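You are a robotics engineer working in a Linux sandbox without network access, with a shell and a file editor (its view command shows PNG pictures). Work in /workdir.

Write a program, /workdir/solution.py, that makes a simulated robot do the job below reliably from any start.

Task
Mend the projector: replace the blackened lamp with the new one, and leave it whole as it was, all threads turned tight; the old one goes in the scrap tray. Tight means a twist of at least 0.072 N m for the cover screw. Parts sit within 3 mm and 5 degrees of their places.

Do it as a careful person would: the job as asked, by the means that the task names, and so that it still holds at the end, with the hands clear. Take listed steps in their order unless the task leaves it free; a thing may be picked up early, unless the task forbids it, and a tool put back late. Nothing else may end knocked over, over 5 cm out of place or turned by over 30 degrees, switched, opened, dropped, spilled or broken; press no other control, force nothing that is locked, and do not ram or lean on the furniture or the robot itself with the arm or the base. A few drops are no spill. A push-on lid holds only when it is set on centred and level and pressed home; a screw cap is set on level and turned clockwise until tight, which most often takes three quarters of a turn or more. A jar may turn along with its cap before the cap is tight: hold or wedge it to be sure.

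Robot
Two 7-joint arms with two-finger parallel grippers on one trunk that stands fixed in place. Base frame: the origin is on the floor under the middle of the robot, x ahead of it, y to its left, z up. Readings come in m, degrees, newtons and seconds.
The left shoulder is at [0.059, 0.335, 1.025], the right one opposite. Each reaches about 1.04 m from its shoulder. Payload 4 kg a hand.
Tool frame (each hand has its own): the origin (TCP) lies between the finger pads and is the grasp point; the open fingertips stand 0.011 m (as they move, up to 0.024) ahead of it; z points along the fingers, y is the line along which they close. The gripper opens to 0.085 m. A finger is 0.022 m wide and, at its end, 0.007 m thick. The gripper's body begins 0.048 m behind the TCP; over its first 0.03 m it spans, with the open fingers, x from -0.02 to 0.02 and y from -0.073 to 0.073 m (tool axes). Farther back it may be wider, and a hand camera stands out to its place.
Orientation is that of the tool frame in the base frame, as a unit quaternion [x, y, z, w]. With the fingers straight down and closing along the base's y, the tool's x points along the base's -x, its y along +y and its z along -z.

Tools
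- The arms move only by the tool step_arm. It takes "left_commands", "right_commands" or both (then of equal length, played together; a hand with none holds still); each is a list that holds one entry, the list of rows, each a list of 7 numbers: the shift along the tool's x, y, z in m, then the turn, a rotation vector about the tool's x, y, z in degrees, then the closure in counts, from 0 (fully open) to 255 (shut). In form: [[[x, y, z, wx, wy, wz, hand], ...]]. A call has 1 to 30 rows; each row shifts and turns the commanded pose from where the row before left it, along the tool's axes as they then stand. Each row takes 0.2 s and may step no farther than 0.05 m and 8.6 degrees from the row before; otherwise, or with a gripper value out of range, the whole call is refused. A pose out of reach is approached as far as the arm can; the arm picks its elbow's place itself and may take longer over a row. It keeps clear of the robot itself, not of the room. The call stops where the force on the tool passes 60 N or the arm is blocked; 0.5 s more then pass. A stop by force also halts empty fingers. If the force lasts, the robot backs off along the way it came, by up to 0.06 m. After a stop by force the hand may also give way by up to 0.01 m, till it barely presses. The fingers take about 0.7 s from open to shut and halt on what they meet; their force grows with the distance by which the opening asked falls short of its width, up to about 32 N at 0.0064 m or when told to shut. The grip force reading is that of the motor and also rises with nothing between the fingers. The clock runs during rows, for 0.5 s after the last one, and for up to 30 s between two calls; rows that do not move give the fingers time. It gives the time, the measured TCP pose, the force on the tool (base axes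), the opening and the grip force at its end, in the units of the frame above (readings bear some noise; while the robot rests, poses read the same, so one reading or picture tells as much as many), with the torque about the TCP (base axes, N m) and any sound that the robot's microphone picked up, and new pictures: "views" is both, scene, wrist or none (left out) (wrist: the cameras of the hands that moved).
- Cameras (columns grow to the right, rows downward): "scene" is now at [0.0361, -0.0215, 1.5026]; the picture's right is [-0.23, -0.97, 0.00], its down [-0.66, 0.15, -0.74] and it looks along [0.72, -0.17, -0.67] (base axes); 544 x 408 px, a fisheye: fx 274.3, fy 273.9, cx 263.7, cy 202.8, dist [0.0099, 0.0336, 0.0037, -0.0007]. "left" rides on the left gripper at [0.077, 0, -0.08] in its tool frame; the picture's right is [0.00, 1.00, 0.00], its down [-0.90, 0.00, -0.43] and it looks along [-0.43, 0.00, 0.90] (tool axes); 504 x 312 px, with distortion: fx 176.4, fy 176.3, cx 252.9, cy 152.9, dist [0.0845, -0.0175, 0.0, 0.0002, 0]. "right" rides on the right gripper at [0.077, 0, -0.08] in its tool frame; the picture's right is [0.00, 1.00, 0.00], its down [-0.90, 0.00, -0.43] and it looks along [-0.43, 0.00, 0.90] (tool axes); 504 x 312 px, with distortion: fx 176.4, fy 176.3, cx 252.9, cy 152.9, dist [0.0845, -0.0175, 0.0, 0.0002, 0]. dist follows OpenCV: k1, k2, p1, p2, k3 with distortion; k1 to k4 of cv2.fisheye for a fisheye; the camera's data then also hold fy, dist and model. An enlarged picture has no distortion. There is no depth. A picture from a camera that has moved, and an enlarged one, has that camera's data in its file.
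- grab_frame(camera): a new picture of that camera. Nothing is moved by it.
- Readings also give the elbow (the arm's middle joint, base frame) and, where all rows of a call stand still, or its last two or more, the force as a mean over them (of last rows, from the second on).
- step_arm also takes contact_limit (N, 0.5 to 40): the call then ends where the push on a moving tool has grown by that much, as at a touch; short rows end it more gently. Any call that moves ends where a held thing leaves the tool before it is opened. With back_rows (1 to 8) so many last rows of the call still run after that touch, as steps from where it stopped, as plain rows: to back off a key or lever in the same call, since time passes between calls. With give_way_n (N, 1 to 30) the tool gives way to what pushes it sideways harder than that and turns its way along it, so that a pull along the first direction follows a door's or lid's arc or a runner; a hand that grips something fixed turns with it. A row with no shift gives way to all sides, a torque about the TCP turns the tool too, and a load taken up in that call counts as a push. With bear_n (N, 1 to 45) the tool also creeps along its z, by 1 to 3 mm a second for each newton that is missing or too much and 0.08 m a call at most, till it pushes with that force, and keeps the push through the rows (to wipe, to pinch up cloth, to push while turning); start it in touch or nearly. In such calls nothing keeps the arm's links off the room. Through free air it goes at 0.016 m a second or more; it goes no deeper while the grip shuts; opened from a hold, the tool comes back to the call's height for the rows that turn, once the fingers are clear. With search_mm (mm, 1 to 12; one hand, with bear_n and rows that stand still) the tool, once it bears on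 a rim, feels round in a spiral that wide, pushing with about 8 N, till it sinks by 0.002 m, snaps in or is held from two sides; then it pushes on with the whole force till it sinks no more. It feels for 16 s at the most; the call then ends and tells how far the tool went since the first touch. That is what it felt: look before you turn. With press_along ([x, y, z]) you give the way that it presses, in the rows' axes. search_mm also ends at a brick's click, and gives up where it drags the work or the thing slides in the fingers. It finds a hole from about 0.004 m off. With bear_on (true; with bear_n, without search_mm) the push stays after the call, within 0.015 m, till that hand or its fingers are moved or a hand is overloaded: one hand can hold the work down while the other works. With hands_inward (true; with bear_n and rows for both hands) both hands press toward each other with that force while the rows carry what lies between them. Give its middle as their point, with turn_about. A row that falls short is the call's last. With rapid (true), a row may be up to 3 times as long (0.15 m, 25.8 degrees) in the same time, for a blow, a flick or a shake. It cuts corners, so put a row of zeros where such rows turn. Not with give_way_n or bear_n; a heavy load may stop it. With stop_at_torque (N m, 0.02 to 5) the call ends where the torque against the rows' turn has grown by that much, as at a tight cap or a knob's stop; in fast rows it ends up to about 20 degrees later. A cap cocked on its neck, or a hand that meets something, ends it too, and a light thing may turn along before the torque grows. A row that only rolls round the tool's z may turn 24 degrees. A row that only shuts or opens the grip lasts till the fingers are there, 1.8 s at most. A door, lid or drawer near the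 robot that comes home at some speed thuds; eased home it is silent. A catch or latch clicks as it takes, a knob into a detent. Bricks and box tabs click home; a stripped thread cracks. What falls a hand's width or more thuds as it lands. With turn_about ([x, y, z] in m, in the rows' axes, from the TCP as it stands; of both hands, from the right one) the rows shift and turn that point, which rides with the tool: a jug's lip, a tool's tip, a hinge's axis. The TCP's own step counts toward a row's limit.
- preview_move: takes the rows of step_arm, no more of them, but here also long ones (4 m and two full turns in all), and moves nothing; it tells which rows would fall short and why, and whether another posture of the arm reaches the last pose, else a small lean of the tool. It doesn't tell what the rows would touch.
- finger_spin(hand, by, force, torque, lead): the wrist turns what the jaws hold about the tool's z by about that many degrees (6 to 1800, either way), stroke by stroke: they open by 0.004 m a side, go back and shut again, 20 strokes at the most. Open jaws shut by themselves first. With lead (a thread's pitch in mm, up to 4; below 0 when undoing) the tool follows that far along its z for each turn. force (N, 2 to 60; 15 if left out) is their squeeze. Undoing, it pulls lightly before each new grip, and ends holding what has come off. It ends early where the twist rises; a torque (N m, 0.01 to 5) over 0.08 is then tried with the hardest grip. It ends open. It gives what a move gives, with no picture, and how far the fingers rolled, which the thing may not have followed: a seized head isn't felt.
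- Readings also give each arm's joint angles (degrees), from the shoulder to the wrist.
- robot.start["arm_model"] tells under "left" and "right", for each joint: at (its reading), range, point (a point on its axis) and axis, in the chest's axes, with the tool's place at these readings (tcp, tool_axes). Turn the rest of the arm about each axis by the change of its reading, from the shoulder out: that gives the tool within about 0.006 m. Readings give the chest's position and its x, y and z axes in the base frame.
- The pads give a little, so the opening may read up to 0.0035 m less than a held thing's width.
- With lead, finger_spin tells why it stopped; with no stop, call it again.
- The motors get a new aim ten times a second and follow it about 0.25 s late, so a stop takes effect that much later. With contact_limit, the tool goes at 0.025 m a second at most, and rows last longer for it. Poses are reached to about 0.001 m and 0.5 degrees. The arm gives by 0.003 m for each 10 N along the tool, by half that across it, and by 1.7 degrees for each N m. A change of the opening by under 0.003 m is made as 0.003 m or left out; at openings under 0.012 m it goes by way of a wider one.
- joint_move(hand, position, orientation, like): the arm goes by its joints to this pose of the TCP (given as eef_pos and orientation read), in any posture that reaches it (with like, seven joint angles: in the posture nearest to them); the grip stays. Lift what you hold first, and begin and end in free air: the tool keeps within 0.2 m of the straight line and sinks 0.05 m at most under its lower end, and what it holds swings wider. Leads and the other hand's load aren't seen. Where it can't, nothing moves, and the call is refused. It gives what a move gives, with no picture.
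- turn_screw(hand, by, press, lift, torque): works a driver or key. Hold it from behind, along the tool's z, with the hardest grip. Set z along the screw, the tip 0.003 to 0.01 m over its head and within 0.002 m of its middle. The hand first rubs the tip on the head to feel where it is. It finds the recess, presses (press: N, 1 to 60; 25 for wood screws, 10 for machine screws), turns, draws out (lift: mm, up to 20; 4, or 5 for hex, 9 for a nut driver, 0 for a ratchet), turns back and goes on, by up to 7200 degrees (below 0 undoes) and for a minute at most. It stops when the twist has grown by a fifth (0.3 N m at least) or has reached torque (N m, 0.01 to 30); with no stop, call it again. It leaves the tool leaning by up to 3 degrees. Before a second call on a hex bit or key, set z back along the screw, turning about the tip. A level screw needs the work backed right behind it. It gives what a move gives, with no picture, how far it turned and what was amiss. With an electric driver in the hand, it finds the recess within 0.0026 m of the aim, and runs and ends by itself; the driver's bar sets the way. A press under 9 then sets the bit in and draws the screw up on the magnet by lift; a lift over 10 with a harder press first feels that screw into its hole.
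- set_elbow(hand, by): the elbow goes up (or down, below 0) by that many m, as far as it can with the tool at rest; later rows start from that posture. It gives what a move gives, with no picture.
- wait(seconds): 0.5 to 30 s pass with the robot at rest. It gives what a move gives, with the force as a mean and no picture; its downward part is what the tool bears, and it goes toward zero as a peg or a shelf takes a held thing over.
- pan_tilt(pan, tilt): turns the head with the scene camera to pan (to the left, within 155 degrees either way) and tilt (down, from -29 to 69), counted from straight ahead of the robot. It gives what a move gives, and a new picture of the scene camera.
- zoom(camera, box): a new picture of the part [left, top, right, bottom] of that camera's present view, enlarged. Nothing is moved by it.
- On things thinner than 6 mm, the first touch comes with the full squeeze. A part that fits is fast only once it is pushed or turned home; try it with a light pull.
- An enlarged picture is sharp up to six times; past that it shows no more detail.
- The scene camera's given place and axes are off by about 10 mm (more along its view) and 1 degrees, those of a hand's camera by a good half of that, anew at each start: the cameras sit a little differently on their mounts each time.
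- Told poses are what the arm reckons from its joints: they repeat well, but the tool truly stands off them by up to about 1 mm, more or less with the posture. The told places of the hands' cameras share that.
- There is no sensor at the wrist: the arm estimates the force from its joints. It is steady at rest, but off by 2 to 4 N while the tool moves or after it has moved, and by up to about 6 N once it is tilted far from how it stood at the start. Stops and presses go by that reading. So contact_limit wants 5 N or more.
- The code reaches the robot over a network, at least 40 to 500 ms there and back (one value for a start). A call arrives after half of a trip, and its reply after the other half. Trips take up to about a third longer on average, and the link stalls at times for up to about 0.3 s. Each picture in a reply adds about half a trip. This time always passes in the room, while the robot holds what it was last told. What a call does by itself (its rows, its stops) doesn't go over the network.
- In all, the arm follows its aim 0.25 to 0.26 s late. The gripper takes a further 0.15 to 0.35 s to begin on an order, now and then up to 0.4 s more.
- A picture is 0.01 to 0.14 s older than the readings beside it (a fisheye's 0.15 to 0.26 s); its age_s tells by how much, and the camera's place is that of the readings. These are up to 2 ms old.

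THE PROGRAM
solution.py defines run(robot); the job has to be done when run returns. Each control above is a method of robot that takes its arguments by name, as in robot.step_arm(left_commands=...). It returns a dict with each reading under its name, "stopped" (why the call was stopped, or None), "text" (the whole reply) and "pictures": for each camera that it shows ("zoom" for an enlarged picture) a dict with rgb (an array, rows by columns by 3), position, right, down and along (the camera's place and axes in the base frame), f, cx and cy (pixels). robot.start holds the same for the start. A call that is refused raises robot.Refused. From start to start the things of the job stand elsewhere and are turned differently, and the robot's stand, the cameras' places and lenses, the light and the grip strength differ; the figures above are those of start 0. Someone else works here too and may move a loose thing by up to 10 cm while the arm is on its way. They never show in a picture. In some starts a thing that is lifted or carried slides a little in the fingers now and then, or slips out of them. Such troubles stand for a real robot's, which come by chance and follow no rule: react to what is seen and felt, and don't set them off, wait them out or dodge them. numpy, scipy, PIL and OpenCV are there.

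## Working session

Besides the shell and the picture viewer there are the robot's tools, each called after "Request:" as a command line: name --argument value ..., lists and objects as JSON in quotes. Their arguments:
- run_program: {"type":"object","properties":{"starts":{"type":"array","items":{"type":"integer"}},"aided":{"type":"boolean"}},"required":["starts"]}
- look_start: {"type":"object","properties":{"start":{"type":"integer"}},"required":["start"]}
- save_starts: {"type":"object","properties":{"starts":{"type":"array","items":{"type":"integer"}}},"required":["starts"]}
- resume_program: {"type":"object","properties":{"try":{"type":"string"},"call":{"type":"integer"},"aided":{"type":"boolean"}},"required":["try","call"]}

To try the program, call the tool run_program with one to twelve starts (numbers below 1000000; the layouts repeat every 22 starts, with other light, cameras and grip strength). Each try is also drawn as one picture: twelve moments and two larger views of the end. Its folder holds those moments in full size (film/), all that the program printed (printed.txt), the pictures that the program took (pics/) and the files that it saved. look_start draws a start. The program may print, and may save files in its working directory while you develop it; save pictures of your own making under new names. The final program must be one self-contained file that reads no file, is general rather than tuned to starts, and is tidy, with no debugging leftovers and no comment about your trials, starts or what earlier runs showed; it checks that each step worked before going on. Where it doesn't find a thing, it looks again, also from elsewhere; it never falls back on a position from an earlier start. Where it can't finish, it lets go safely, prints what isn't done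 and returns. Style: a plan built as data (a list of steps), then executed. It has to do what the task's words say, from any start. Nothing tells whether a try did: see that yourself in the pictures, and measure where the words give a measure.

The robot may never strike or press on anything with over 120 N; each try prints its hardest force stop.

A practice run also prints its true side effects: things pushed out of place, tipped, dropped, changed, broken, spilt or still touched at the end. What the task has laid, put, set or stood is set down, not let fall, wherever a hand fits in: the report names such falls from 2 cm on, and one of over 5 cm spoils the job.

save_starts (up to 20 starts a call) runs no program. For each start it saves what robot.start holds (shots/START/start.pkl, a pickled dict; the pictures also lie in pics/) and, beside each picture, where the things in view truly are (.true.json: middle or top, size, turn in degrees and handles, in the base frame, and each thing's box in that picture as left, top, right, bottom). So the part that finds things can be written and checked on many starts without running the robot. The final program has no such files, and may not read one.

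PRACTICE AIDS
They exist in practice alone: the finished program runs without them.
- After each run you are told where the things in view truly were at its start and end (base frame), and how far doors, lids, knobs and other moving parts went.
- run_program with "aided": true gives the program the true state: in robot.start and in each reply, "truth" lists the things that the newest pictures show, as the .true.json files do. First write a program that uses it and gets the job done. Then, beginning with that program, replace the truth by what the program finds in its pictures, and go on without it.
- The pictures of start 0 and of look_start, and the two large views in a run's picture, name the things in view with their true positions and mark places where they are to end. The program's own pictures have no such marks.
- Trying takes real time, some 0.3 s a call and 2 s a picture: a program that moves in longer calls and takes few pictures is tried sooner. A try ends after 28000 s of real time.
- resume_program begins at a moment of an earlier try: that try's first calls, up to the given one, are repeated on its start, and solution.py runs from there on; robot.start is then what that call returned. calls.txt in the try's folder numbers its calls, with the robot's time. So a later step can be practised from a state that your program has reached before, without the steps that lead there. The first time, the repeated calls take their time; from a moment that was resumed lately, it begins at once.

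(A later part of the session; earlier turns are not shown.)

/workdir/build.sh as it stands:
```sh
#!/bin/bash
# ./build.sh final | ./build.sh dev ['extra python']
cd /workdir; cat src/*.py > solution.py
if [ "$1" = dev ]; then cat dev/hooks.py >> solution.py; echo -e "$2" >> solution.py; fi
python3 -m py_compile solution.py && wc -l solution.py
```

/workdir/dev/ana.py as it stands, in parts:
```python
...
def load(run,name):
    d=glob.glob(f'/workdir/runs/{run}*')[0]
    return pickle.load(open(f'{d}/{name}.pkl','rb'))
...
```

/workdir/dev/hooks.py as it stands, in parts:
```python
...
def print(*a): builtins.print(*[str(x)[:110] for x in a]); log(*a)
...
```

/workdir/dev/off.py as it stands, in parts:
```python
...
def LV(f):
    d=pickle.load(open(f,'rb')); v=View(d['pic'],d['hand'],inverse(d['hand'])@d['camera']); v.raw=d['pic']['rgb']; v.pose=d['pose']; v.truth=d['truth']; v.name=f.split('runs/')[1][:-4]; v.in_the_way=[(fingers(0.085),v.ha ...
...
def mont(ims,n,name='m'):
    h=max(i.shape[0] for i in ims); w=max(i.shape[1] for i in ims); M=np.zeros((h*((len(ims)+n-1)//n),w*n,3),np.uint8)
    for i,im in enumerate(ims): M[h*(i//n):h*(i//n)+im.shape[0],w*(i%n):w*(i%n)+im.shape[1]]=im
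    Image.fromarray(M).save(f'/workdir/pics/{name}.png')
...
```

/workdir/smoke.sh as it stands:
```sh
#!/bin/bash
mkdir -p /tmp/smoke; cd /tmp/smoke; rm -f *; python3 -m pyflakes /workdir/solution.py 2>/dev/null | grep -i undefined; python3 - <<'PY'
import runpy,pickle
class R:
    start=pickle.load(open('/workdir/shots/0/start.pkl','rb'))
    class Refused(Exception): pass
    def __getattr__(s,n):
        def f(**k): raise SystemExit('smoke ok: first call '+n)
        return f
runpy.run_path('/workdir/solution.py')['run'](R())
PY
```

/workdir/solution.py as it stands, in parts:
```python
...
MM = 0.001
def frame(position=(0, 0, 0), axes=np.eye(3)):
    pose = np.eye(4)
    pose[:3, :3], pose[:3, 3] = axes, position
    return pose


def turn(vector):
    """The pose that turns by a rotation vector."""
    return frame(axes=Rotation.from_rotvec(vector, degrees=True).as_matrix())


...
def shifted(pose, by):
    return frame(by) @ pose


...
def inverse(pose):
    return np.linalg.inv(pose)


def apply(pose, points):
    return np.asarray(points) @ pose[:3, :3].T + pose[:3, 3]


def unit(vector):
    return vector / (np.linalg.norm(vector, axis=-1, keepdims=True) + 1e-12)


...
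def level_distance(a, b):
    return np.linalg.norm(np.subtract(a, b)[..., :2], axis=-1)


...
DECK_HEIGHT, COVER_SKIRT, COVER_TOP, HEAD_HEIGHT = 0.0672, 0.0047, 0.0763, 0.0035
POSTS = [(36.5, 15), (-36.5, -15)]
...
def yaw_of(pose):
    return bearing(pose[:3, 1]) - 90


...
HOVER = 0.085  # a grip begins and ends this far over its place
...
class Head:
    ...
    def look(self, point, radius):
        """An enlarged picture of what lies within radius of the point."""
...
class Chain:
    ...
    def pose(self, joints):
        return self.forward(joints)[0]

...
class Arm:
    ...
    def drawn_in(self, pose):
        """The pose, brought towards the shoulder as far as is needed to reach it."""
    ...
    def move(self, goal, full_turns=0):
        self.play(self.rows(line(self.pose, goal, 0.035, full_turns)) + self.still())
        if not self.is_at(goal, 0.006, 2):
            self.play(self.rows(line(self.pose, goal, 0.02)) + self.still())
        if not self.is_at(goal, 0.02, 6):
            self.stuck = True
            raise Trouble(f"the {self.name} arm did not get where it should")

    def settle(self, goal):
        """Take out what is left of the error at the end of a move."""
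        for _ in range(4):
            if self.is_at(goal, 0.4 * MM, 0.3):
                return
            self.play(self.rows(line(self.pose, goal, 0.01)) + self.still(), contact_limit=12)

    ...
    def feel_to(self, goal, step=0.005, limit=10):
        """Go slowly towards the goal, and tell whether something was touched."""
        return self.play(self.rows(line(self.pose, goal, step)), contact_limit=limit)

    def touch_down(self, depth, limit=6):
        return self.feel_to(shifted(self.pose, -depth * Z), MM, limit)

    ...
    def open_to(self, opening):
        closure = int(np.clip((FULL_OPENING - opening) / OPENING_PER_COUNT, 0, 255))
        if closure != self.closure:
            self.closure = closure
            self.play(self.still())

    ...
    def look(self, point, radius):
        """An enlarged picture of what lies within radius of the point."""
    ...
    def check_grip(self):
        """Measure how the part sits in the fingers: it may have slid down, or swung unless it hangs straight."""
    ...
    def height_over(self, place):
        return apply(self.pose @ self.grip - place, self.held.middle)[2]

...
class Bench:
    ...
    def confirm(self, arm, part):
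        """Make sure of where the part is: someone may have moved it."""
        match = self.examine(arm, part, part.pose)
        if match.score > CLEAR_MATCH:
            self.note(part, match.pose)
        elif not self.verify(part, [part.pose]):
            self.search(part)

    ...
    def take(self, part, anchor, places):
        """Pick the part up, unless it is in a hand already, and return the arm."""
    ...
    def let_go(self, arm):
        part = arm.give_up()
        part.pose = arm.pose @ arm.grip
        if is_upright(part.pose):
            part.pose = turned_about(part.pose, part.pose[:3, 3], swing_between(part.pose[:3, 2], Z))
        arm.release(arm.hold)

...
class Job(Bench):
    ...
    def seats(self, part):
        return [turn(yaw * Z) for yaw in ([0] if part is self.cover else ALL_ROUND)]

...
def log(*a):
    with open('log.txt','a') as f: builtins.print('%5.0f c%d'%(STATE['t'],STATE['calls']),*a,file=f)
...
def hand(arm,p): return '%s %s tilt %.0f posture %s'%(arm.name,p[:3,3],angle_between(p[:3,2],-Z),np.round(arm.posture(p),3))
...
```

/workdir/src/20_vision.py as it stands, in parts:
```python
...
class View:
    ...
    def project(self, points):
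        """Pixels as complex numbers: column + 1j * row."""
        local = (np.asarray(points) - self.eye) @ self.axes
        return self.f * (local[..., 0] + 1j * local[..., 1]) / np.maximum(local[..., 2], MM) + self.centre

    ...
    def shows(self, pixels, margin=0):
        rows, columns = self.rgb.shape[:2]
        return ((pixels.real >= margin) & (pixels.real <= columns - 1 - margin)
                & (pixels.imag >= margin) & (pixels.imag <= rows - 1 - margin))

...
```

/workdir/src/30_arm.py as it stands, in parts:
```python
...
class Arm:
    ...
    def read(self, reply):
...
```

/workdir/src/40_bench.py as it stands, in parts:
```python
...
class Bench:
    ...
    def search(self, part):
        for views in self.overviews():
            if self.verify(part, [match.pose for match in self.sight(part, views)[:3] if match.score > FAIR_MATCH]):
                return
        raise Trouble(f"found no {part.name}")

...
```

```bash
cd /workdir; for s in 4 6 7 9 10 11 14 15 16 17 20 0; do echo "== $s: $(grep -c ' TD [ABCD]' runs/049_start$s/log.txt)"; grep ' TD ' runs/049_start$s/log.txt | python3 -c "
import sys,re
out=[]
for l in sys.stdin:
    m=re.search(r'TD ([ABCD]) (\[.*?\]) (\w+) h (\S+) F (\[.*?\]) (KICK)? ?(\{.*\}) was (\{.*\})',l)
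    if m:
        now,was=eval(m[7]),eval(m[8]); pop=any(t[2]>15 for t in now['s']) or len(now['s'])<len(was['s'])
        out.append('%s%s%s%s'%(m[1],'' if abs(float(m[4]))<1.5 else '(h%s)'%m[4],'k' if m[6] else '','*POP%s'%m[2] if pop else ''))
    elif 'first' in l: d=eval(l[l.index('{'):]); out.append('first'+('*POP' if any(t[2]>15 for t in d['s']) or len(d['s'])<2 else ''))
    else: out.append(l[l.index('TD'):][:20].strip())
print(' '.join(out))
"; done; grep -H TROUBLE runs/049_*/log.txt | grep -v "slots of the screw" | cut -c1-200
```

```text
== 4: 6
first A(h8.5) B C Dk A B*POP[ 0.2  0.  -0.1] TD POPPED
== 6: 0

== 7: 48
first A B C*POP[-0.2  0.2  0.1] D A B C D A B C D A B C D A B C D A B C D A B C D A B C D A B C D A B C D A B C D A B C D
== 9: 5
first A(h2.9) B C D(h1.8) Ak*POP[-0.3 -0.1 -0.1] TD POPPED
== 10: 1
first A(h4.2)k
== 11: 0
first*POP TD POPPED
== 14: 14
first Ak B C D(h2.7) A(h2.8) B(h3.1) C D(h3.2) A B C D A(h3.1) B*POP[ 0.  -0.5 -0.2] TD POPPED
== 15: 1
first A*POP[0.1 0.3 0.1] TD POPPED
== 16: 3
first A B C TD POPPED AT LIFT {'
== 17: 2
first A B(h1.8)k TD POPPED AT LIFT {'
== 20: 3
first A B C*POP[-0.2  0.2  0.1] TD POPPED
== 0: 0
first*POP TD POPPED
runs/049_start10/log.txt: 1043 c590 TROUBLE the left arm did not get where it should ['fit_part', 'carry', 'put', 'ph', 'confirm', 'search', 'verify', 'go', 'travel', 'move']
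runs/049_start14/log.txt:  836 c437 TROUBLE the fingers did not get the heat shield ['fit_part', 'carry', 'take', 'seize']
runs/049_start14/log.txt: 1571 c844 TROUBLE the screw does not go down ['run_screw_in']
runs/049_start14/log.txt: 1915 c992 TROUBLE the screw does not go down ['run_screw_in']
runs/049_start14/log.txt: 2262 c1142 TROUBLE the screw does not go down ['run_screw_in']
runs/049_start14/log.txt: 2615 c1296 TROUBLE the screw does not go down ['run_screw_in']
runs/049_start17/log.txt: 1059 c574 TROUBLE no place for the cover ['fit_part', 'carry', 'put', 'ap', 'approach', 'p', 'plan', 'cheapest']
runs/049_start17/log.txt: 1708 c943 TROUBLE the screw does not go down ['run_screw_in']
runs/049_start17/log.txt: 2390 c1354 TROUBLE the screw does not go down ['run_screw_in']
runs/049_start6/log.txt:  942 c530 TROUBLE the cover slipped out of the fingers ['fit_part', 'carry', 'take', 'move', 'play', 'read']
runs/049_start6/log.txt: 1169 c691 TROUBLE found no cover ['fit_part', 'stand_ready', 'find', 'search']
runs/049_start6/log.txt: 1383 c852 TROUBLE found no cover ['fit_part', 'stand_ready', 'find', 'search']
runs/049_start6/log.txt: 1602 c1016 TROUBLE found no cover ['fit_part', 'stand_ready', 'find', 'search']
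```

```bash
cd /workdir && for s in 7 14 9 4 16 17; do echo "== $s"; grep ' TD ' runs/049_start$s/log.txt | head -15 | python3 -c "
import sys,re
for l in sys.stdin:
    m=re.search(r'TD ([ABCD]) (\[.*?\]) (\w+) h (\S+) F (\[.*?\]) (KICK)? ?(\{.*\}) was (\{.*\})',l)
    f=lambda d:' '.join('%s:'%k+','.join('(%d %d %d|%d %d)'%(t[0][0]*1000+.5,round(t[0][1]*1000),t[0][2]*1000+.5,t[1],t[2]) for t in d[k]) for k in 'cs')
    if m: print(m[1],m[4],m[5],f(eval(m[8])),' -> ',f(eval(m[7])))
    elif '{' in l: print(l[l.index('TD'):][:12],f(eval(l[l.index('{'):])))
"; done
```

```text
== 7
TD first {'p c:(639 -13 843|-69 0) s:(667 -41 885|46 0),(613 15 885|31 0)
A 0.2 [0.2, 0.5, 1.5] c:(640 -14 855|-69 1) s:(667 -41 894|46 1),(613 15 895|31 1)  ->  c:(640 -13 843|-69 0) s:(666 -41 885|46 0),(612 15 885|30 0)
B 0.3 [1.4, 0.7, 0.9] c:(640 -13 859|-69 1) s:(667 -41 898|46 1),(613 15 899|30 1)  ->  c:(639 -13 843|-68 0) s:(666 -41 885|45 0),(612 15 885|30 0)
C 0.5 [0.9, 0.7, 2.2] c:(639 -13 858|-68 0) s:(667 -42 898|45 0),(613 15 898|30 0)  ->  c:(639 -13 843|-69 0) s:(666 -41 885|7 0)
D 0.2 [1.3, 1.0, 3.8] c:(639 -13 857|-69 0) s:(667 -41 896|7 0)  ->  c:(639 -14 843|-69 0) s:(662 -49 882|-19 5)
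A 0.2 [0.9, 0.3, 1.4] c:(639 -13 857|-69 0) s:(662 -50 896|-19 5)  ->  c:(640 -13 843|-69 0) s:(665 -50 882|9 5)
B -0.2 [0.9, -0.3, 2.0] c:(639 -13 859|-69 0) s:(665 -50 898|10 5)  ->  c:(639 -13 843|-69 0) s:(665 -50 882|11 5)
C 0.2 [-0.1, 1.0, 1.6] c:(639 -13 858|-69 0) s:(665 -50 897|11 5)  ->  c:(639 -13 843|-69 0) s:(665 -49 882|13 5)
D -0.2 [0.3, 0.3, 3.0] c:(638 -13 858|-69 0) s:(664 -49 897|14 5)  ->  c:(639 -12 843|-69 0) s:(666 -49 882|17 5)
A -0.0 [0.4, 1.3, 1.2] c:(640 -13 857|-69 0) s:(666 -49 896|17 5)  ->  c:(639 -12 843|-69 0) s:(665 -49 882|19 5)
B -0.2 [0.9, 0.4, 0.1] c:(638 -12 859|-69 0) s:(665 -49 897|20 5)  ->  c:(639 -13 843|-69 0) s:(666 -49 882|22 5)
C -0.4 [-0.2, 0.7, 2.4] c:(639 -13 858|-69 0) s:(666 -49 897|22 5)  ->  c:(639 -14 843|-69 0) s:(666 -50 882|24 5)
D 0.0 [0.6, -0.3, 4.5] c:(638 -13 865|-69 0) s:(664 -50 903|27 5)  ->  c:(639 -14 843|-69 0) s:(666 -50 882|30 5)
A -0.1 [2.5, 1.0, 2.2] c:(639 -14 856|-69 0) s:(665 -50 895|30 5)  ->  c:(638 -13 843|-69 0) s:(665 -49 882|33 5)
B -0.2 [1.5, 0.6, 0.9] c:(637 -13 858|-69 0) s:(664 -50 897|33 5)  ->  c:(638 -13 843|-69 0) s:(665 -49 882|35 5)
== 14
TD first {'p c:(638 -27 843|-89 0) s:(654 -63 885|40 0),(622 9 885|32 0)
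A 0.4 [1.5, -1.6, 2.0] c:(639 -29 858|-89 1) s:(655 -64 898|40 1),(624 7 897|32 1)  ->  c:(638 -27 843|-89 0) s:(654 -63 885|144 0),(626 3 883|-104 3)
B 0.1 [1.2, 0.4, 1.8] c:(638 -27 865|-89 0) s:(654 -62 904|144 0),(626 3 904|-102 1)  ->  c:(638 -27 843|-89 0) s:(654 -63 885|134 0),(626 3 883|-102 5)
C -0.3 [0.7, -0.6, 0.9] c:(638 -27 858|-89 1) s:(654 -62 898|135 1),(626 3 898|-101 2)  ->  c:(638 -28 843|-89 0) s:(653 -63 885|139 0),(627 3 882|-101 4)
D 2.7 [0.4, -1.0, -0.2] c:(639 -28 858|-89 0) s:(654 -63 898|139 0),(627 3 898|-101 2)  ->  c:(638 -28 846|-88 0) s:(653 -63 885|131 0),(626 2 885|-100 1)
A 2.8 [2.5, -0.4, 2.5] c:(637 -27 865|-89 0) s:(653 -62 904|131 0),(626 4 904|-100 2)  ->  c:(637 -27 846|-89 0) s:(648 -64 886|140 2),(626 4 886|-98 2)
B 3.1 [-0.1, 0.5, 4.0] c:(637 -28 864|-89 0) s:(649 -65 904|139 3),(626 2 903|-106 5)  ->  c:(638 -28 846|-89 0) s:(650 -65 886|139 3),(627 2 885|-106 5)
C -0.2 [2.9, 0.5, 1.9] c:(638 -27 865|-88 0) s:(650 -64 904|139 3),(627 2 904|-105 2)  ->  c:(638 -28 843|-89 0) s:(653 -63 885|126 0),(627 1 882|-105 1)
D 3.2 [-0.5, -0.9, -3.8] c:(638 -28 858|-89 0) s:(654 -63 898|126 0),(627 1 898|-105 1)  ->  c:(638 -28 846|-89 0) s:(653 -63 885|123 0),(627 1 886|-105 1)
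A -0.0 [0.8, -0.2, -0.1] c:(637 -28 865|-89 0) s:(652 -63 905|123 0),(626 1 904|-105 1)  ->  c:(637 -27 843|-89 0) s:(653 -63 885|120 0),(626 2 882|-105 1)
B -0.1 [1.2, 0.2, -0.6] c:(636 -27 859|-89 0) s:(653 -63 898|127 0),(625 2 898|-105 1)  ->  c:(637 -27 843|-89 0) s:(653 -63 885|127 0),(626 2 882|-105 1)
C 0.1 [1.4, -0.2, 2.1] c:(637 -27 858|-89 0) s:(654 -63 897|127 0),(626 2 897|-105 1)  ->  c:(638 -28 843|-89 0) s:(653 -63 885|123 0),(627 1 882|-106 2)
D 0.2 [2.6, -0.7, -0.2] c:(637 -28 864|-89 0) s:(654 -63 903|124 0),(626 1 903|-105 2)  ->  c:(637 -28 843|-88 0) s:(653 -63 885|124 0),(626 1 883|-105 2)
A 3.1 [1.2, 0.4, -0.5] c:(637 -29 859|-88 0) s:(653 -64 898|124 0),(626 0 898|-105 2)  ->  c:(636 -27 847|-88 0) s:(652 -63 886|126 0),(625 2 886|-105 1)
B -0.2 [3.1, -1.0, -1.7] c:(637 -27 863|-89 0) s:(653 -63 902|126 0),(626 2 902|-105 5)  ->  c:(637 -28 843|-89 0) s:(647 -62 887|127 67),(626 1 882|-104 5)
== 9
TD first {'p c:(583 77 843|-106 0) s:(587 38 885|50 0),(579 116 885|24 0)
A 2.9 [1.8, 0.0, 3.0] c:(583 77 854|-106 0) s:(587 38 893|50 0),(579 116 893|24 0)  ->  c:(583 78 846|-106 0) s:(587 38 885|46 0),(579 116 885|25 0)
B 0.0 [0.3, 1.5, 2.5] c:(583 76 865|-106 0) s:(587 37 905|45 0),(579 115 905|24 0)  ->  c:(583 77 843|-106 0) s:(587 38 885|43 0),(579 116 885|24 0)
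C 0.1 [-0.8, 4.5, 2.7] c:(583 77 846|-106 0) s:(586 38 885|104 0),(579 116 885|25 0)  ->  c:(583 77 843|-106 0) s:(587 38 885|107 0),(579 116 885|28 0)
D 1.8 [2.4, 1.5, 1.7] c:(584 77 859|-105 0) s:(587 38 899|108 0),(579 115 899|28 0)  ->  c:(583 77 845|-106 1) s:(586 38 885|116 2),(579 116 885|-8 0)
A 0.1 [2.2, -1.5, 1.3] c:(583 77 861|-106 1) s:(586 38 901|122 1),(579 115 899|-7 1)  ->  c:(583 77 843|-107 1) s:(587 38 885|117 0),(-185 746 4|-123 67)
== 4
TD first {'p c:(645 -14 843|-85 0) s:(663 -48 885|34 0),(628 21 885|23 0)
A 8.5 [0.4, 1.0, -1.2] c:(645 -13 854|-85 1) s:(663 -48 893|34 1),(628 22 894|23 1)  ->  c:(645 -14 845|-85 1) s:(663 -48 885|0 0),(627 21 885|23 0)
B -0.1 [1.1, 0.5, -0.3] c:(645 -14 865|-85 0) s:(662 -48 904|0 0),(627 21 904|23 0)  ->  c:(645 -13 843|-85 0) s:(663 -48 885|1 0),(627 21 885|24 0)
C -0.2 [0.0, -0.5, -0.5] c:(646 -13 849|-85 0) s:(663 -49 889|1 0),(628 21 888|24 0)  ->  c:(645 -14 843|-85 0) s:(662 -49 885|1 0),(627 21 885|24 0)
D 0.9 [0.2, -0.2, 0.8] c:(645 -14 846|-85 0) s:(662 -49 885|9 0),(627 21 885|46 0)  ->  c:(644 -14 843|-85 0) s:(662 -49 885|7 0),(627 21 885|24 0)
A -0.0 [0.2, 0.6, 0.2] c:(644 -14 865|-86 0) s:(661 -49 905|7 0),(626 21 904|23 0)  ->  c:(644 -15 843|-86 0) s:(661 -49 885|-11 0),(626 21 885|49 0)
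B -0.2 [-0.2, 0.1, -0.6] c:(644 -14 859|-86 0) s:(662 -50 898|-12 0),(627 20 898|52 0)  ->  c:(643 -15 843|-86 0) s:(633 -9 887|158 67)
== 16
TD first {'p c:(603 412 843|-30 0) s:(642 407 885|76 0),(564 418 885|89 0)
A -0.1 [0.8, -1.3, 2.3] c:(605 412 856|-30 0) s:(643 406 895|76 0),(566 418 895|89 0)  ->  c:(604 413 843|-30 0) s:(642 407 885|70 0),(564 418 885|91 0)
B 0.2 [-0.5, -0.9, -0.3] c:(604 412 859|-30 0) s:(643 406 898|72 0),(565 417 899|91 0)  ->  c:(603 413 843|-30 0) s:(642 407 885|77 0),(564 418 885|91 0)
C 0.1 [-1.0, -1.6, 2.2] c:(603 414 859|-30 0) s:(642 408 899|77 0),(564 419 899|92 0)  ->  c:(604 413 843|-30 0) s:(642 407 885|77 0),(564 418 885|91 0)
TD POPPED AT c:(603 413 847|-30 0) s:(649 438 823|-92 74),(528 429 871|76 50)
== 17
TD first {'p c:(648 -21 843|67 0) s:(648 17 885|-160 0),(647 -61 885|66 0)
A 0.5 [-0.8, 1.7, 2.8] c:(649 -21 857|67 0) s:(649 18 897|-160 0),(648 -61 897|68 0)  ->  c:(648 -21 843|67 0) s:(647 17 885|-160 0),(647 -61 885|68 0)
B 1.8 [0.4, 1.0, 2.2] c:(647 -22 858|67 1) s:(648 17 897|-160 1),(647 -61 898|68 1)  ->  c:(648 -22 845|67 1) s:(653 15 885|-160 1),(647 -61 885|75 0)
TD POPPED AT c:(648 -22 865|67 0) s:(650 16 904|-8 90),(648 -62 904|74 0)
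```

```bash
cd /workdir && cat > dev/x9.py <<'E'
KEEP=lambda i:i in (0,1,2,4,5,6)
def tstate(arm):
    arm.look(apply(STATE['job'].projector.pose,COVER_TOP*Z),0.06); T=STATE['truth']
    g=lambda n:[(t['centre'],t['yaw'],t['tilt']) for t in T.get(n,[])]
    d=dict(p=g('projector'),c=g('lamp cover'),s=g('cover screw'))
    c=d['c'][0]; P=frame(c[0])@turn(c[1]*Z)
    d['ok']=len(d['s'])==2 and all(t[2]<15 and min(level_distance(apply(P,[x*MM,y*MM,0]),t[0]) for x,y in POSTS)<0.003 for t in d['s'])
    return d
def EXPERIMENT(s):
    s.projector.give=0; rng=np.random.default_rng(2)
    arm=s.take(s.cover,s.projector,s.seats(s.cover)); hand=lambda pl,h:shifted(pl@inverse(arm.grip),h*Z)
    seat=s.projector.pose; need=True
    for k in range(36):
        if need or k%6==0:
            arm.check_grip(); arm.move(hand(seat,HOVER)); up=hand(seat,HOVER+0.05)
            arm.move(arm.drawn_in(shifted(up,-0.084*unit(up[:3,0]*[1,1,0])))); s.confirm(arm,s.projector); seat=s.projector.pose
            arm.move(hand(seat,HOVER)); arm.check_grip(); arm.move(hand(seat,HOVER)); arm.feel_to(hand(seat,0.022))
        else: arm.check_grip()
        off=rng.normal(0,[.4,.4,.3]); pl=seat@frame([off[0]*MM,off[1]*MM,0])@turn(off[2]*Z)
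        h0=(0.0065,0.008,0.0075)[k%3]
        arm.settle(hand(pl,0.014)); arm.feel_to(hand(pl,h0),MM,6); arm.settle(hand(pl,h0))
        up=tstate(arm); h=arm.height_over(seat); e=inverse(seat)@arm.pose@arm.grip
        if not up['ok']: log('TD POPPED BEFORE',up); break
        arm.held=None; arm.open_to(0.07); now=tstate(arm)
        log('TD','ABC'[k%3],np.append(e[:2,3]*1000,yaw_of(e)).round(1),False,'h %.1f'%(h*1000),'F',STATE['last'][arm.name+'_contact_force'],'KICK' if now['p']!=up['p'] else '',now,'was',up)
        if not now['ok']: log('TD POPPED'); break
        need=now['p']!=up['p'] or now['c'][0][0][2]>0.8445
        arm.settle(hand(seat,now['c'][0][0][2]-0.843)); arm.open_to(0); arm.held=s.cover
        for _ in range(3):
            if not arm.feel_to(hand(seat,0.018),0.002,25): break
            log('TD held')
        if not tstate(arm)['ok']: log('TD POPPED AT LIFT'); break
    if arm.held: arm.touch_down(0.03); s.let_go(arm)
E
./build.sh dev && cat dev/x9.py >> solution.py && ./smoke.sh; cat > dev/td.py <<'E'
import sys,re,glob
for d in sorted(glob.glob('/workdir/runs/%s_start*'%sys.argv[1])):
    out=[]
    for l in open(d+'/log.txt'):
        if ' TD ' not in l and 'Trouble' not in l and 'TROUBLE' not in l: continue
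        m=re.search(r'TD ([A-Z]) (\[.*?\]) (\w+) h (\S+) F (\[.*?\]) (KICK)? ?(\{.*\}) was (\{.*\})',l)
        if m:
            now,was=eval(m[7]),eval(m[8]); z=round(now['c'][0][0][2]*1000)-843
            out.append('%s%s%s%s'%(m[1],'' if z==0 else '(z%d %s)'%(z,m[2]),'k' if m[6] else '','' if now['ok'] else '*POP%s h%s'%(m[2],m[4])))
        else: out.append('<'+l.strip()[-40:].split('TD ')[-1][:30]+'>')
    print(d[-7:],' '.join(out))
E
```

```text
1874 solution.pysmoke ok: first call step_arm
```

Request:
run_program --starts '[4,6,7,9,10,11,14,15,16,17,20,0]' --aided true

```text
start 4: the program ran to its end; ended at 845 s after 501 calls; force stops 0; side effects: none; picture: runs/050_start4/film.png
truly, at the start (base frame, m): projector middle [0.641, 0.046, 0.81], turned -86.0 degrees; lamp middle [0.822, -0.138, 0.776], turned -8.0 degrees; lamp cover middle [0.645, -0.013, 0.843], turned -86.0 degrees; scrap tray top [0.769, 0.275, 0.744], turned -98.0 degrees; stubby screwdriver middle [0.723, -0.2, 0.764], turned -84.0 degrees
truly, at the end (base frame, m): projector middle [0.64, 0.046, 0.81], turned -86.0 degrees; lamp middle [0.823, -0.138, 0.776], turned -8.0 degrees; lamp cover middle [0.645, -0.014, 0.843], turned -86.0 degrees; cover screw middle [0.661, -0.049, 0.885], turned -138.0 degrees; cover screw middle [0.627, 0.021, 0.885], turned -119.0 degrees; scrap tray top [0.769, 0.275, 0.744], turned -98.0 degrees; stubby screwdriver middle [0.726, -0.199, 0.764], turned -85.0 degrees; projector board middle [0.726, -0.261, 0.75], turned -84.0 degrees; scrap tray middle [0.769, 0.275, 0.752], turned -98.0 degrees; projector leaflet middle [1.034, -0.037, 0.873], turned -98.0 degrees
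The projector is mended.

start 6: the program ran to its end; ended at 669 s after 376 calls; force stops 0; side effects: none; picture: runs/050_start6/film.png
truly, at the start (base frame, m): projector middle [0.696, 0.137, 0.81], turned -116.0 degrees; lamp middle [0.73, -0.056, 0.776], turned 50.0 degrees; lamp cover middle [0.67, 0.084, 0.843], turned -116.0 degrees; scrap tray top [0.724, 0.367, 0.744], turned -107.0 degrees; stubby screwdriver middle [0.682, -0.105, 0.764], turned -87.0 degrees; projector board middle [0.68, -0.166, 0.75], turned -87.0 degrees
truly, at the end (base frame, m): projector middle [0.696, 0.137, 0.81], turned -116.0 degrees; lamp middle [0.637, -0.221, 0.776], turned 79.0 degrees; lamp cover middle [0.671, 0.084, 0.843], turned -116.0 degrees; cover screw middle [0.668, 0.045, 0.885], turned -47.0 degrees; cover screw middle [0.562, 0.237, 0.749], turned -72.0 degrees; scrap tray top [0.724, 0.367, 0.744], turned -107.0 degrees; stubby screwdriver middle [0.685, -0.103, 0.764], turned -87.0 degrees; projector board middle [0.68, -0.166, 0.75], turned -87.0 degrees; projector leaflet middle [0.966, 0.078, 0.873], turned -87.0 degrees; scrap tray middle [0.724, 0.367, 0.752], turned -107.0 degrees
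The projector is mended.

start 7: the program ran to its end; ended at 733 s after 346 calls; force stops 0; side effects: none; picture: runs/050_start7/film.png
truly, at the start (base frame, m): projector middle [0.618, 0.043, 0.81], turned -69.0 degrees; lamp middle [0.799, -0.164, 0.776], turned 41.0 degrees; lamp cover middle [0.64, -0.013, 0.843], turned -69.0 degrees; scrap tray top [0.684, 0.3, 0.744], turned -85.0 degrees; stubby screwdriver middle [0.684, -0.193, 0.764], turned -86.0 degrees
truly, at the end (base frame, m): projector middle [0.618, 0.043, 0.81], turned -69.0 degrees; lamp middle [0.798, -0.164, 0.776], turned 41.0 degrees; lamp cover middle [0.639, -0.013, 0.843], turned -70.0 degrees; cover screw middle [0.665, -0.043, 0.885], turned 5.0 degrees; cover screw middle [0.612, 0.015, 0.885], turned 24.0 degrees; scrap tray top [0.684, 0.3, 0.744], turned -85.0 degrees; stubby screwdriver middle [0.685, -0.192, 0.764], turned -87.0 degrees; projector board middle [0.683, -0.253, 0.75], turned -86.0 degrees; scrap tray middle [0.684, 0.3, 0.752], turned -85.0 degrees; projector leaflet middle [0.98, 0.116, 0.873], turned -86.0 degrees
The projector is mended.

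start 9: the program ran to its end; ended at 589 s after 323 calls; force stops 0; side effects: none; picture: runs/050_start9/film.png
truly, at the start (base frame, m): projector middle [0.6, 0.134, 0.81], turned -107.0 degrees; lamp middle [0.808, -0.055, 0.768], turned 116.0 degrees; lamp cover middle [0.583, 0.077, 0.843], turned -107.0 degrees; cover screw middle [0.587, 0.038, 0.882], turned -107.0 degrees; cover screw middle [0.579, 0.116, 0.882], turned -107.0 degrees; scrap tray top [0.689, 0.415, 0.744], turned -80.0 degrees; stubby screwdriver middle [0.67, -0.095, 0.764], turned -90.0 degrees; projector board middle [0.665, -0.155, 0.75], turned -90.0 degrees; scrap tray middle [0.689, 0.415, 0.752], turned -80.0 degrees
truly, at the end (base frame, m): projector middle [0.6, 0.134, 0.81], turned -107.0 degrees; lamp middle [0.808, -0.055, 0.768], turned 116.0 degrees; lamp cover middle [0.583, 0.077, 0.843], turned -107.0 degrees; cover screw middle [0.642, -0.009, 0.744], turned -33.0 degrees; cover screw middle [0.579, 0.116, 0.885], turned 58.0 degrees; scrap tray top [0.689, 0.415, 0.744], turned -80.0 degrees; stubby screwdriver middle [0.671, -0.094, 0.764], turned -90.0 degrees; projector board middle [0.665, -0.155, 0.75], turned -90.0 degrees; scrap tray middle [0.689, 0.415, 0.752], turned -80.0 degrees; projector leaflet middle [1.003, 0.053, 0.873], turned -97.0 degrees
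The projector is mended.

start 10: the program ran to its end; ended at 938 s after 549 calls; force stops 0; side effects: none; picture: runs/050_start10/film.png
truly, at the start (base frame, m): projector middle [0.523, 0.428, 0.81], turned -45.0 degrees; lamp middle [0.841, 0.478, 0.752], turned 145.0 degrees; lamp cover middle [0.565, 0.386, 0.843], turned -45.0 degrees; cover screw middle [0.601, 0.371, 0.882], turned -45.0 degrees; cover screw middle [0.529, 0.401, 0.882], turned -45.0 degrees; scrap tray top [0.48, 0.657, 0.744], turned -41.0 degrees; scrap tray middle [0.48, 0.657, 0.752], turned -41.0 degrees
truly, at the end (base frame, m): projector middle [0.523, 0.427, 0.81], turned -46.0 degrees; lamp middle [0.841, 0.478, 0.752], turned 145.0 degrees; lamp cover middle [0.564, 0.384, 0.843], turned -46.0 degrees; cover screw middle [0.598, 0.369, 0.885], turned 128.0 degrees; cover screw middle [0.529, 0.4, 0.885], turned 94.0 degrees; scrap tray top [0.48, 0.657, 0.744], turned -41.0 degrees; stubby screwdriver middle [0.76, 0.323, 0.764], turned -37.0 degrees; projector board middle [0.809, 0.283, 0.75], turned -36.0 degrees; scrap tray middle [0.48, 0.657, 0.752], turned -41.0 degrees
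The projector is mended.

start 11: the program ran to its end; ended at 634 s after 361 calls; force stops 0; side effects: none; picture: runs/050_start11/film.png
truly, at the start (base frame, m): projector middle [0.678, 0.087, 0.81], turned -100.0 degrees; lamp middle [0.764, -0.151, 0.776], turned 42.0 degrees; lamp cover middle [0.668, 0.029, 0.843], turned -100.0 degrees; cover screw middle [0.677, -0.009, 0.882], turned -100.0 degrees; cover screw middle [0.659, 0.067, 0.882], turned -100.0 degrees; scrap tray top [0.688, 0.319, 0.744], turned -112.0 degrees; scrap tray middle [0.688, 0.319, 0.752], turned -112.0 degrees
truly, at the end (base frame, m): projector middle [0.678, 0.087, 0.81], turned -100.0 degrees; lamp middle [0.764, -0.151, 0.776], turned 42.0 degrees; lamp cover middle [0.667, 0.028, 0.843], turned -100.0 degrees; cover screw middle [0.655, 0.027, 0.887], turned 130.0 degrees; cover screw middle [0.502, 0.276, 0.749], turned -16.0 degrees; scrap tray top [0.688, 0.319, 0.744], turned -112.0 degrees; stubby screwdriver middle [0.68, -0.144, 0.764], turned -93.0 degrees; projector board middle [0.67, -0.204, 0.75], turned -92.0 degrees; scrap tray middle [0.688, 0.319, 0.752], turned -112.0 degrees; projector leaflet middle [0.961, 0.179, 0.873], turned -90.0 degrees
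The projector is mended.

start 14: the program ran to its end; ended at 861 s after 440 calls; force stops 0; side effects: none; picture: runs/050_start14/film.png
truly, at the start (base frame, m): projector middle [0.637, 0.033, 0.81], turned -89.0 degrees; lamp middle [0.808, -0.183, 0.776], turned -91.0 degrees; lamp cover middle [0.638, -0.027, 0.843], turned -89.0 degrees; scrap tray top [0.748, 0.272, 0.744], turned -94.0 degrees; stubby screwdriver middle [0.728, -0.212, 0.764], turned -91.0 degrees
truly, at the end (base frame, m): projector middle [0.636, 0.033, 0.81], turned -89.0 degrees; lamp middle [0.677, -0.326, 0.776], turned -61.0 degrees; lamp cover middle [0.637, -0.027, 0.843], turned -89.0 degrees; cover screw middle [0.646, -0.026, 0.887], turned 67.0 degrees; cover screw middle [0.622, 0.009, 0.885], turned 35.0 degrees; scrap tray top [0.748, 0.272, 0.744], turned -94.0 degrees; stubby screwdriver middle [0.728, -0.208, 0.764], turned -91.0 degrees; projector board middle [0.722, -0.272, 0.75], turned -91.0 degrees; scrap tray middle [0.748, 0.272, 0.752], turned -94.0 degrees; projector leaflet middle [1.026, 0.042, 0.873], turned -82.0 degrees
The projector is mended.

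start 15: the program ran to its end; ended at 629 s after 324 calls; force stops 0; side effects: none; picture: runs/050_start15/film.png
truly, at the start (base frame, m): projector middle [0.566, 0.073, 0.81], turned -92.0 degrees; lamp middle [0.778, -0.141, 0.776], turned 48.0 degrees; lamp cover middle [0.564, 0.014, 0.843], turned -92.0 degrees; cover screw middle [0.579, -0.023, 0.882], turned -92.0 degrees; cover screw middle [0.55, 0.05, 0.882], turned -92.0 degrees; scrap tray top [0.722, 0.26, 0.744], turned -107.0 degrees; stubby screwdriver middle [0.668, -0.162, 0.764], turned -87.0 degrees; projector board middle [0.665, -0.222, 0.75], turned -87.0 degrees; scrap tray middle [0.722, 0.26, 0.752], turned -107.0 degrees
truly, at the end (base frame, m): projector middle [0.566, 0.073, 0.81], turned -92.0 degrees; lamp middle [0.778, -0.142, 0.776], turned 48.0 degrees; lamp cover middle [0.564, 0.013, 0.843], turned -91.0 degrees; cover screw middle [0.573, 0.006, 0.887], turned -69.0 degrees; cover screw middle [0.55, 0.05, 0.885], turned 35.0 degrees; scrap tray top [0.722, 0.26, 0.744], turned -107.0 degrees; stubby screwdriver middle [0.668, -0.162, 0.764], turned -88.0 degrees; projector board middle [0.665, -0.222, 0.75], turned -87.0 degrees; scrap tray middle [0.722, 0.26, 0.752], turned -107.0 degrees; projector leaflet middle [0.968, 0.118, 0.873], turned -74.0 degrees
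The projector is mended.

start 16: the program ran to its end; ended at 600 s after 337 calls; force stops 0; side effects: none; picture: runs/050_start16/film.png
truly, at the start (base frame, m): projector middle [0.552, 0.443, 0.81], turned -31.0 degrees; lamp middle [0.675, 0.317, 0.776], turned -106.0 degrees; lamp cover middle [0.603, 0.412, 0.843], turned -31.0 degrees; cover screw middle [0.642, 0.407, 0.882], turned -31.0 degrees; cover screw middle [0.564, 0.418, 0.882], turned -31.0 degrees; scrap tray top [0.431, 0.69, 0.744], turned -32.0 degrees; scrap tray middle [0.431, 0.69, 0.752], turned -32.0 degrees
truly, at the end (base frame, m): projector middle [0.552, 0.443, 0.81], turned -31.0 degrees; lamp middle [0.675, 0.317, 0.776], turned -106.0 degrees; lamp cover middle [0.603, 0.413, 0.843], turned -31.0 degrees; cover screw middle [0.642, 0.405, 0.885], turned 49.0 degrees; cover screw middle [0.564, 0.418, 0.885], turned 72.0 degrees; scrap tray top [0.431, 0.69, 0.744], turned -32.0 degrees; stubby screwdriver middle [0.77, 0.334, 0.764], turned -48.0 degrees; projector board middle [0.806, 0.285, 0.75], turned -47.0 degrees; projector leaflet middle [0.829, 0.684, 0.873], turned -49.0 degrees; scrap tray middle [0.431, 0.69, 0.752], turned -32.0 degrees
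The projector is mended.

start 17: the program ran to its end; ended at 688 s after 370 calls; force stops 0; side effects: none; picture: runs/050_start17/film.png
truly, at the start (base frame, m): projector middle [0.67, 0.034, 0.81], turned -113.0 degrees; lamp middle [0.728, -0.159, 0.776], turned 39.0 degrees; lamp cover middle [0.647, -0.021, 0.843], turned -113.0 degrees; cover screw middle [0.646, -0.06, 0.882], turned -113.0 degrees; cover screw middle [0.647, 0.018, 0.882], turned -113.0 degrees; scrap tray top [0.675, 0.271, 0.744], turned -102.0 degrees; scrap tray middle [0.675, 0.271, 0.752], turned -102.0 degrees
truly, at the end (base frame, m): projector middle [0.67, 0.034, 0.81], turned -113.0 degrees; lamp middle [0.641, -0.326, 0.776], turned 39.0 degrees; lamp cover middle [0.646, -0.021, 0.843], turned -113.0 degrees; cover screw middle [0.646, -0.06, 0.885], turned 8.0 degrees; cover screw middle [0.693, 0.022, 0.806], turned 172.0 degrees; scrap tray top [0.675, 0.271, 0.744], turned -102.0 degrees; stubby screwdriver middle [0.679, -0.205, 0.764], turned -86.0 degrees; projector board middle [0.678, -0.265, 0.75], turned -87.0 degrees; scrap tray middle [0.675, 0.271, 0.752], turned -102.0 degrees; projector leaflet middle [0.999, 0.083, 0.873], turned -91.0 degrees
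The projector is mended.

start 20: the program ran to its end; ended at 730 s after 355 calls; force stops 0; side effects: none; picture: runs/050_start20/film.png
truly, at the start (base frame, m): projector middle [0.693, -0.06, 0.81], turned -78.0 degrees; lamp middle [0.837, -0.314, 0.753], turned -97.0 degrees; lamp cover middle [0.705, -0.118, 0.843], turned -78.0 degrees; cover screw middle [0.683, -0.086, 0.882], turned -78.0 degrees; scrap tray top [0.676, 0.17, 0.744], turned -100.0 degrees; stubby screwdriver middle [0.672, -0.315, 0.764], turned -95.0 degrees; projector board middle [0.661, -0.374, 0.75], turned -95.0 degrees; scrap tray middle [0.676, 0.17, 0.752], turned -100.0 degrees
truly, at the end (base frame, m): projector middle [0.693, -0.061, 0.81], turned -78.0 degrees; lamp middle [0.837, -0.314, 0.753], turned -97.0 degrees; lamp cover middle [0.705, -0.119, 0.843], turned -78.0 degrees; cover screw middle [0.727, -0.151, 0.885], turned 14.0 degrees; cover screw middle [0.681, -0.084, 0.886], turned 169.0 degrees; scrap tray top [0.676, 0.17, 0.744], turned -100.0 degrees; stubby screwdriver middle [0.672, -0.315, 0.764], turned -96.0 degrees; projector board middle [0.661, -0.374, 0.75], turned -95.0 degrees; projector leaflet middle [0.965, 0.026, 0.873], turned -73.0 degrees; scrap tray middle [0.676, 0.17, 0.752], turned -100.0 degrees
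The projector is mended.

start 0: the program ran to its end; ended at 720 s after 398 calls; force stops 0; side effects: none; picture: runs/050_start0/film.png
truly, at the start (base frame, m): projector middle [0.638, 0.055, 0.81], turned -82.0 degrees; lamp middle [0.787, -0.163, 0.776], turned 168.0 degrees; lamp cover middle [0.646, -0.004, 0.843], turned -82.0 degrees; cover screw middle [0.666, -0.038, 0.882], turned -82.0 degrees; cover screw middle [0.626, 0.03, 0.882], turned -82.0 degrees; scrap tray top [0.707, 0.282, 0.744], turned -72.0 degrees; scrap tray middle [0.707, 0.282, 0.752], turned -72.0 degrees; stubby screwdriver middle [0.673, -0.19, 0.764], turned -84.0 degrees; projector board middle [0.675, -0.25, 0.75], turned -84.0 degrees
truly, at the end (base frame, m): projector middle [0.638, 0.055, 0.81], turned -83.0 degrees; lamp middle [0.788, -0.163, 0.776], turned 168.0 degrees; lamp cover middle [0.646, -0.005, 0.843], turned -83.0 degrees; cover screw middle [0.658, -0.05, 0.889], turned -89.0 degrees; cover screw middle [0.543, 0.064, 0.745], turned 115.0 degrees; scrap tray top [0.707, 0.282, 0.744], turned -72.0 degrees; stubby screwdriver middle [0.673, -0.19, 0.764], turned -84.0 degrees; projector board middle [0.675, -0.25, 0.75], turned -84.0 degrees; projector leaflet middle [0.964, -0.013, 0.873], turned -83.0 degrees; scrap tray middle [0.707, 0.282, 0.752], turned -72.0 degrees
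The projector is mended.
```

```bash
cd /workdir; python3 dev/td.py 050
```

```text
_start0 A B C A B C*POP[-0.9 -0.  -0.6] h7.3 <POPPED>
start10 <e', 'turn_joints', 'joint_move> < 'drive', 'turn_joints', 'play> A B C A*POP[ 0.1 -0.  -0.1] h6.2 <POPPED>
start11 A B(z4 [-0.9  0.9  0.2]) C*POP[ 0.4  0.4 -0.1] h7.1 <POPPED>
start14 <, 0.008, 0.888], 35.0, 1)], 'o>
start15 A B*POP[-1.1  0.7  0.3] h7.9 <POPPED>
start16 A B*POP[-0.5  1.   0.3] h8.3 <POPPED>
start17 A B*POP[-0.3 -0.7  0.5] h7.6 <POPPED>
start20 A B C*POP[ 0.2 -0.  -0.1] h6.7 <POPPED>
_start4 A B C A B C A B C A*POP[-0.8 -0.3 -0.3] h6.2 <POPPED>
_start6 A B C*POP[-0.3  0.   0.1] h7.3 <POPPED>
_start7 A B C*POP[-0.   0.2  0.3] h7.6 <POPPED>
_start9 A B*POP[-1.2  0.5  0.6] h8.2 <POPPED>
```

```bash
cd /workdir; ls shots | tr '\n' ' '; python3 - <<'E'
import json,glob
f=sorted(glob.glob('/workdir/shots/0/pics/*scene.true.json'))[0]
for t in json.load(open(f)) if isinstance(json.load(open(f)),list) else json.load(open(f)).get('things'): print(t)
E
cat > dev/b1.py <<'E'
exec(open('/workdir/dev/off.py').read())
# top-down rectified board pictures in the board's frame
ims=[]
for f in sorted(glob.glob('/workdir/runs/050_*/v*_screwdriver.pkl')):
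    v=LV(f); b=v.truth.get('projector board')
    if not b: continue
    Bp=frame([*b[0]['centre'][:2],0.748])@turn(b[0]['yaw']*Z)
    xs,ys=np.meshgrid(np.arange(-150,150,.6),np.arange(150,-150,-.6))
    px=v.project(apply(Bp,np.dstack([xs,ys,0*xs])*MM))
    if v.shows(px).mean()<0.45: continue
    ims.append(cv2.remap(v.raw,np.float32(px.real),np.float32(px.imag),cv2.INTER_LINEAR)); print(v.name,b[0]['centre'],b[0]['yaw'],b[0].get('size'))
    if len(ims)==6: break
mont(ims,3)
E
python3 dev/b1.py
```

```text
0 1 10 11 12 13 14 15 16 17 18 19 2 20 21 22 23 3 4 5 6 7 8 9 {'name': 'projector', 'centre': [0.638, 0.055, 0.81], 'size': [0.239, 0.12, 0.14], 'yaw': -82.0, 'tilt': 0, 'foot_top_z': [0.74, 0.88], 'box': [160, 221, 238, 274]}
{'name': 'lamp', 'centre': [0.787, -0.163, 0.776], 'size': [0.025, 0.025, 0.057], 'yaw': 168.0, 'tilt': 0, 'foot_top_z': [0.748, 0.805]}
{'name': 'lamp cover', 'centre': [0.646, -0.004, 0.843], 'size': [0.1, 0.054, 0.082], 'yaw': -82.0, 'tilt': 0, 'foot_top_z': [0.802, 0.883], 'box': [197, 215, 232, 251]}
{'name': 'cover screw', 'centre': [0.666, -0.038, 0.882], 'size': [0.009, 0.009, 0.01], 'yaw': -82.0, 'tilt': 0, 'foot_top_z': [0.877, 0.887]}
{'name': 'cover screw', 'centre': [0.626, 0.03, 0.882], 'size': [0.009, 0.009, 0.01], 'yaw': -82.0, 'tilt': 0, 'foot_top_z': [0.877, 0.887]}
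{'name': 'scrap tray', 'top': [0.707, 0.282, 0.744], 'size': [0.13, 0.09], 'yaw': -72.0}
{'name': 'scrap tray', 'centre': [0.707, 0.282, 0.752], 'size': [0.14, 0.1, 0.025], 'yaw': -72.0, 'tilt': 0, 'foot_top_z': [0.74, 0.765], 'box': [121, 229, 162, 266]}
{'name': 'stubby screwdriver', 'centre': [0.673, -0.19, 0.764], 'size': [0.095, 0.036, 0.033], 'yaw': -84.0, 'tilt': 0, 'foot_top_z': [0.748, 0.781], 'handles': [[0.67, -0.164, 0.764]], 'box': [255, 231, 280, 241]}
{'name': 'projector board', 'centre': [0.675, -0.25, 0.75], 'size': [0.27, 0.26, 0.02], 'yaw': -84.0, 'tilt': 0, 'foot_top_z': [0.74, 0.76], 'box': [239, 208, 331, 272]}
050_start0/v011_screwdriver [0.675, -0.25, 0.75] -84.0 [0.27, 0.26, 0.02]
050_start10/v011_screwdriver [0.807, 0.282, 0.75] -36.0 [0.27, 0.26, 0.02]
050_start10/v013_screwdriver [0.807, 0.282, 0.75] -36.0 [0.27, 0.26, 0.02]
050_start10/v030_screwdriver [0.807, 0.283, 0.75] -36.0 [0.27, 0.26, 0.02]
050_start10/v056_screwdriver [0.809, 0.283, 0.75] -36.0 [0.27, 0.26, 0.02]
050_start10/v058_screwdriver [0.809, 0.283, 0.75] -36.0 [0.27, 0.26, 0.02]
```

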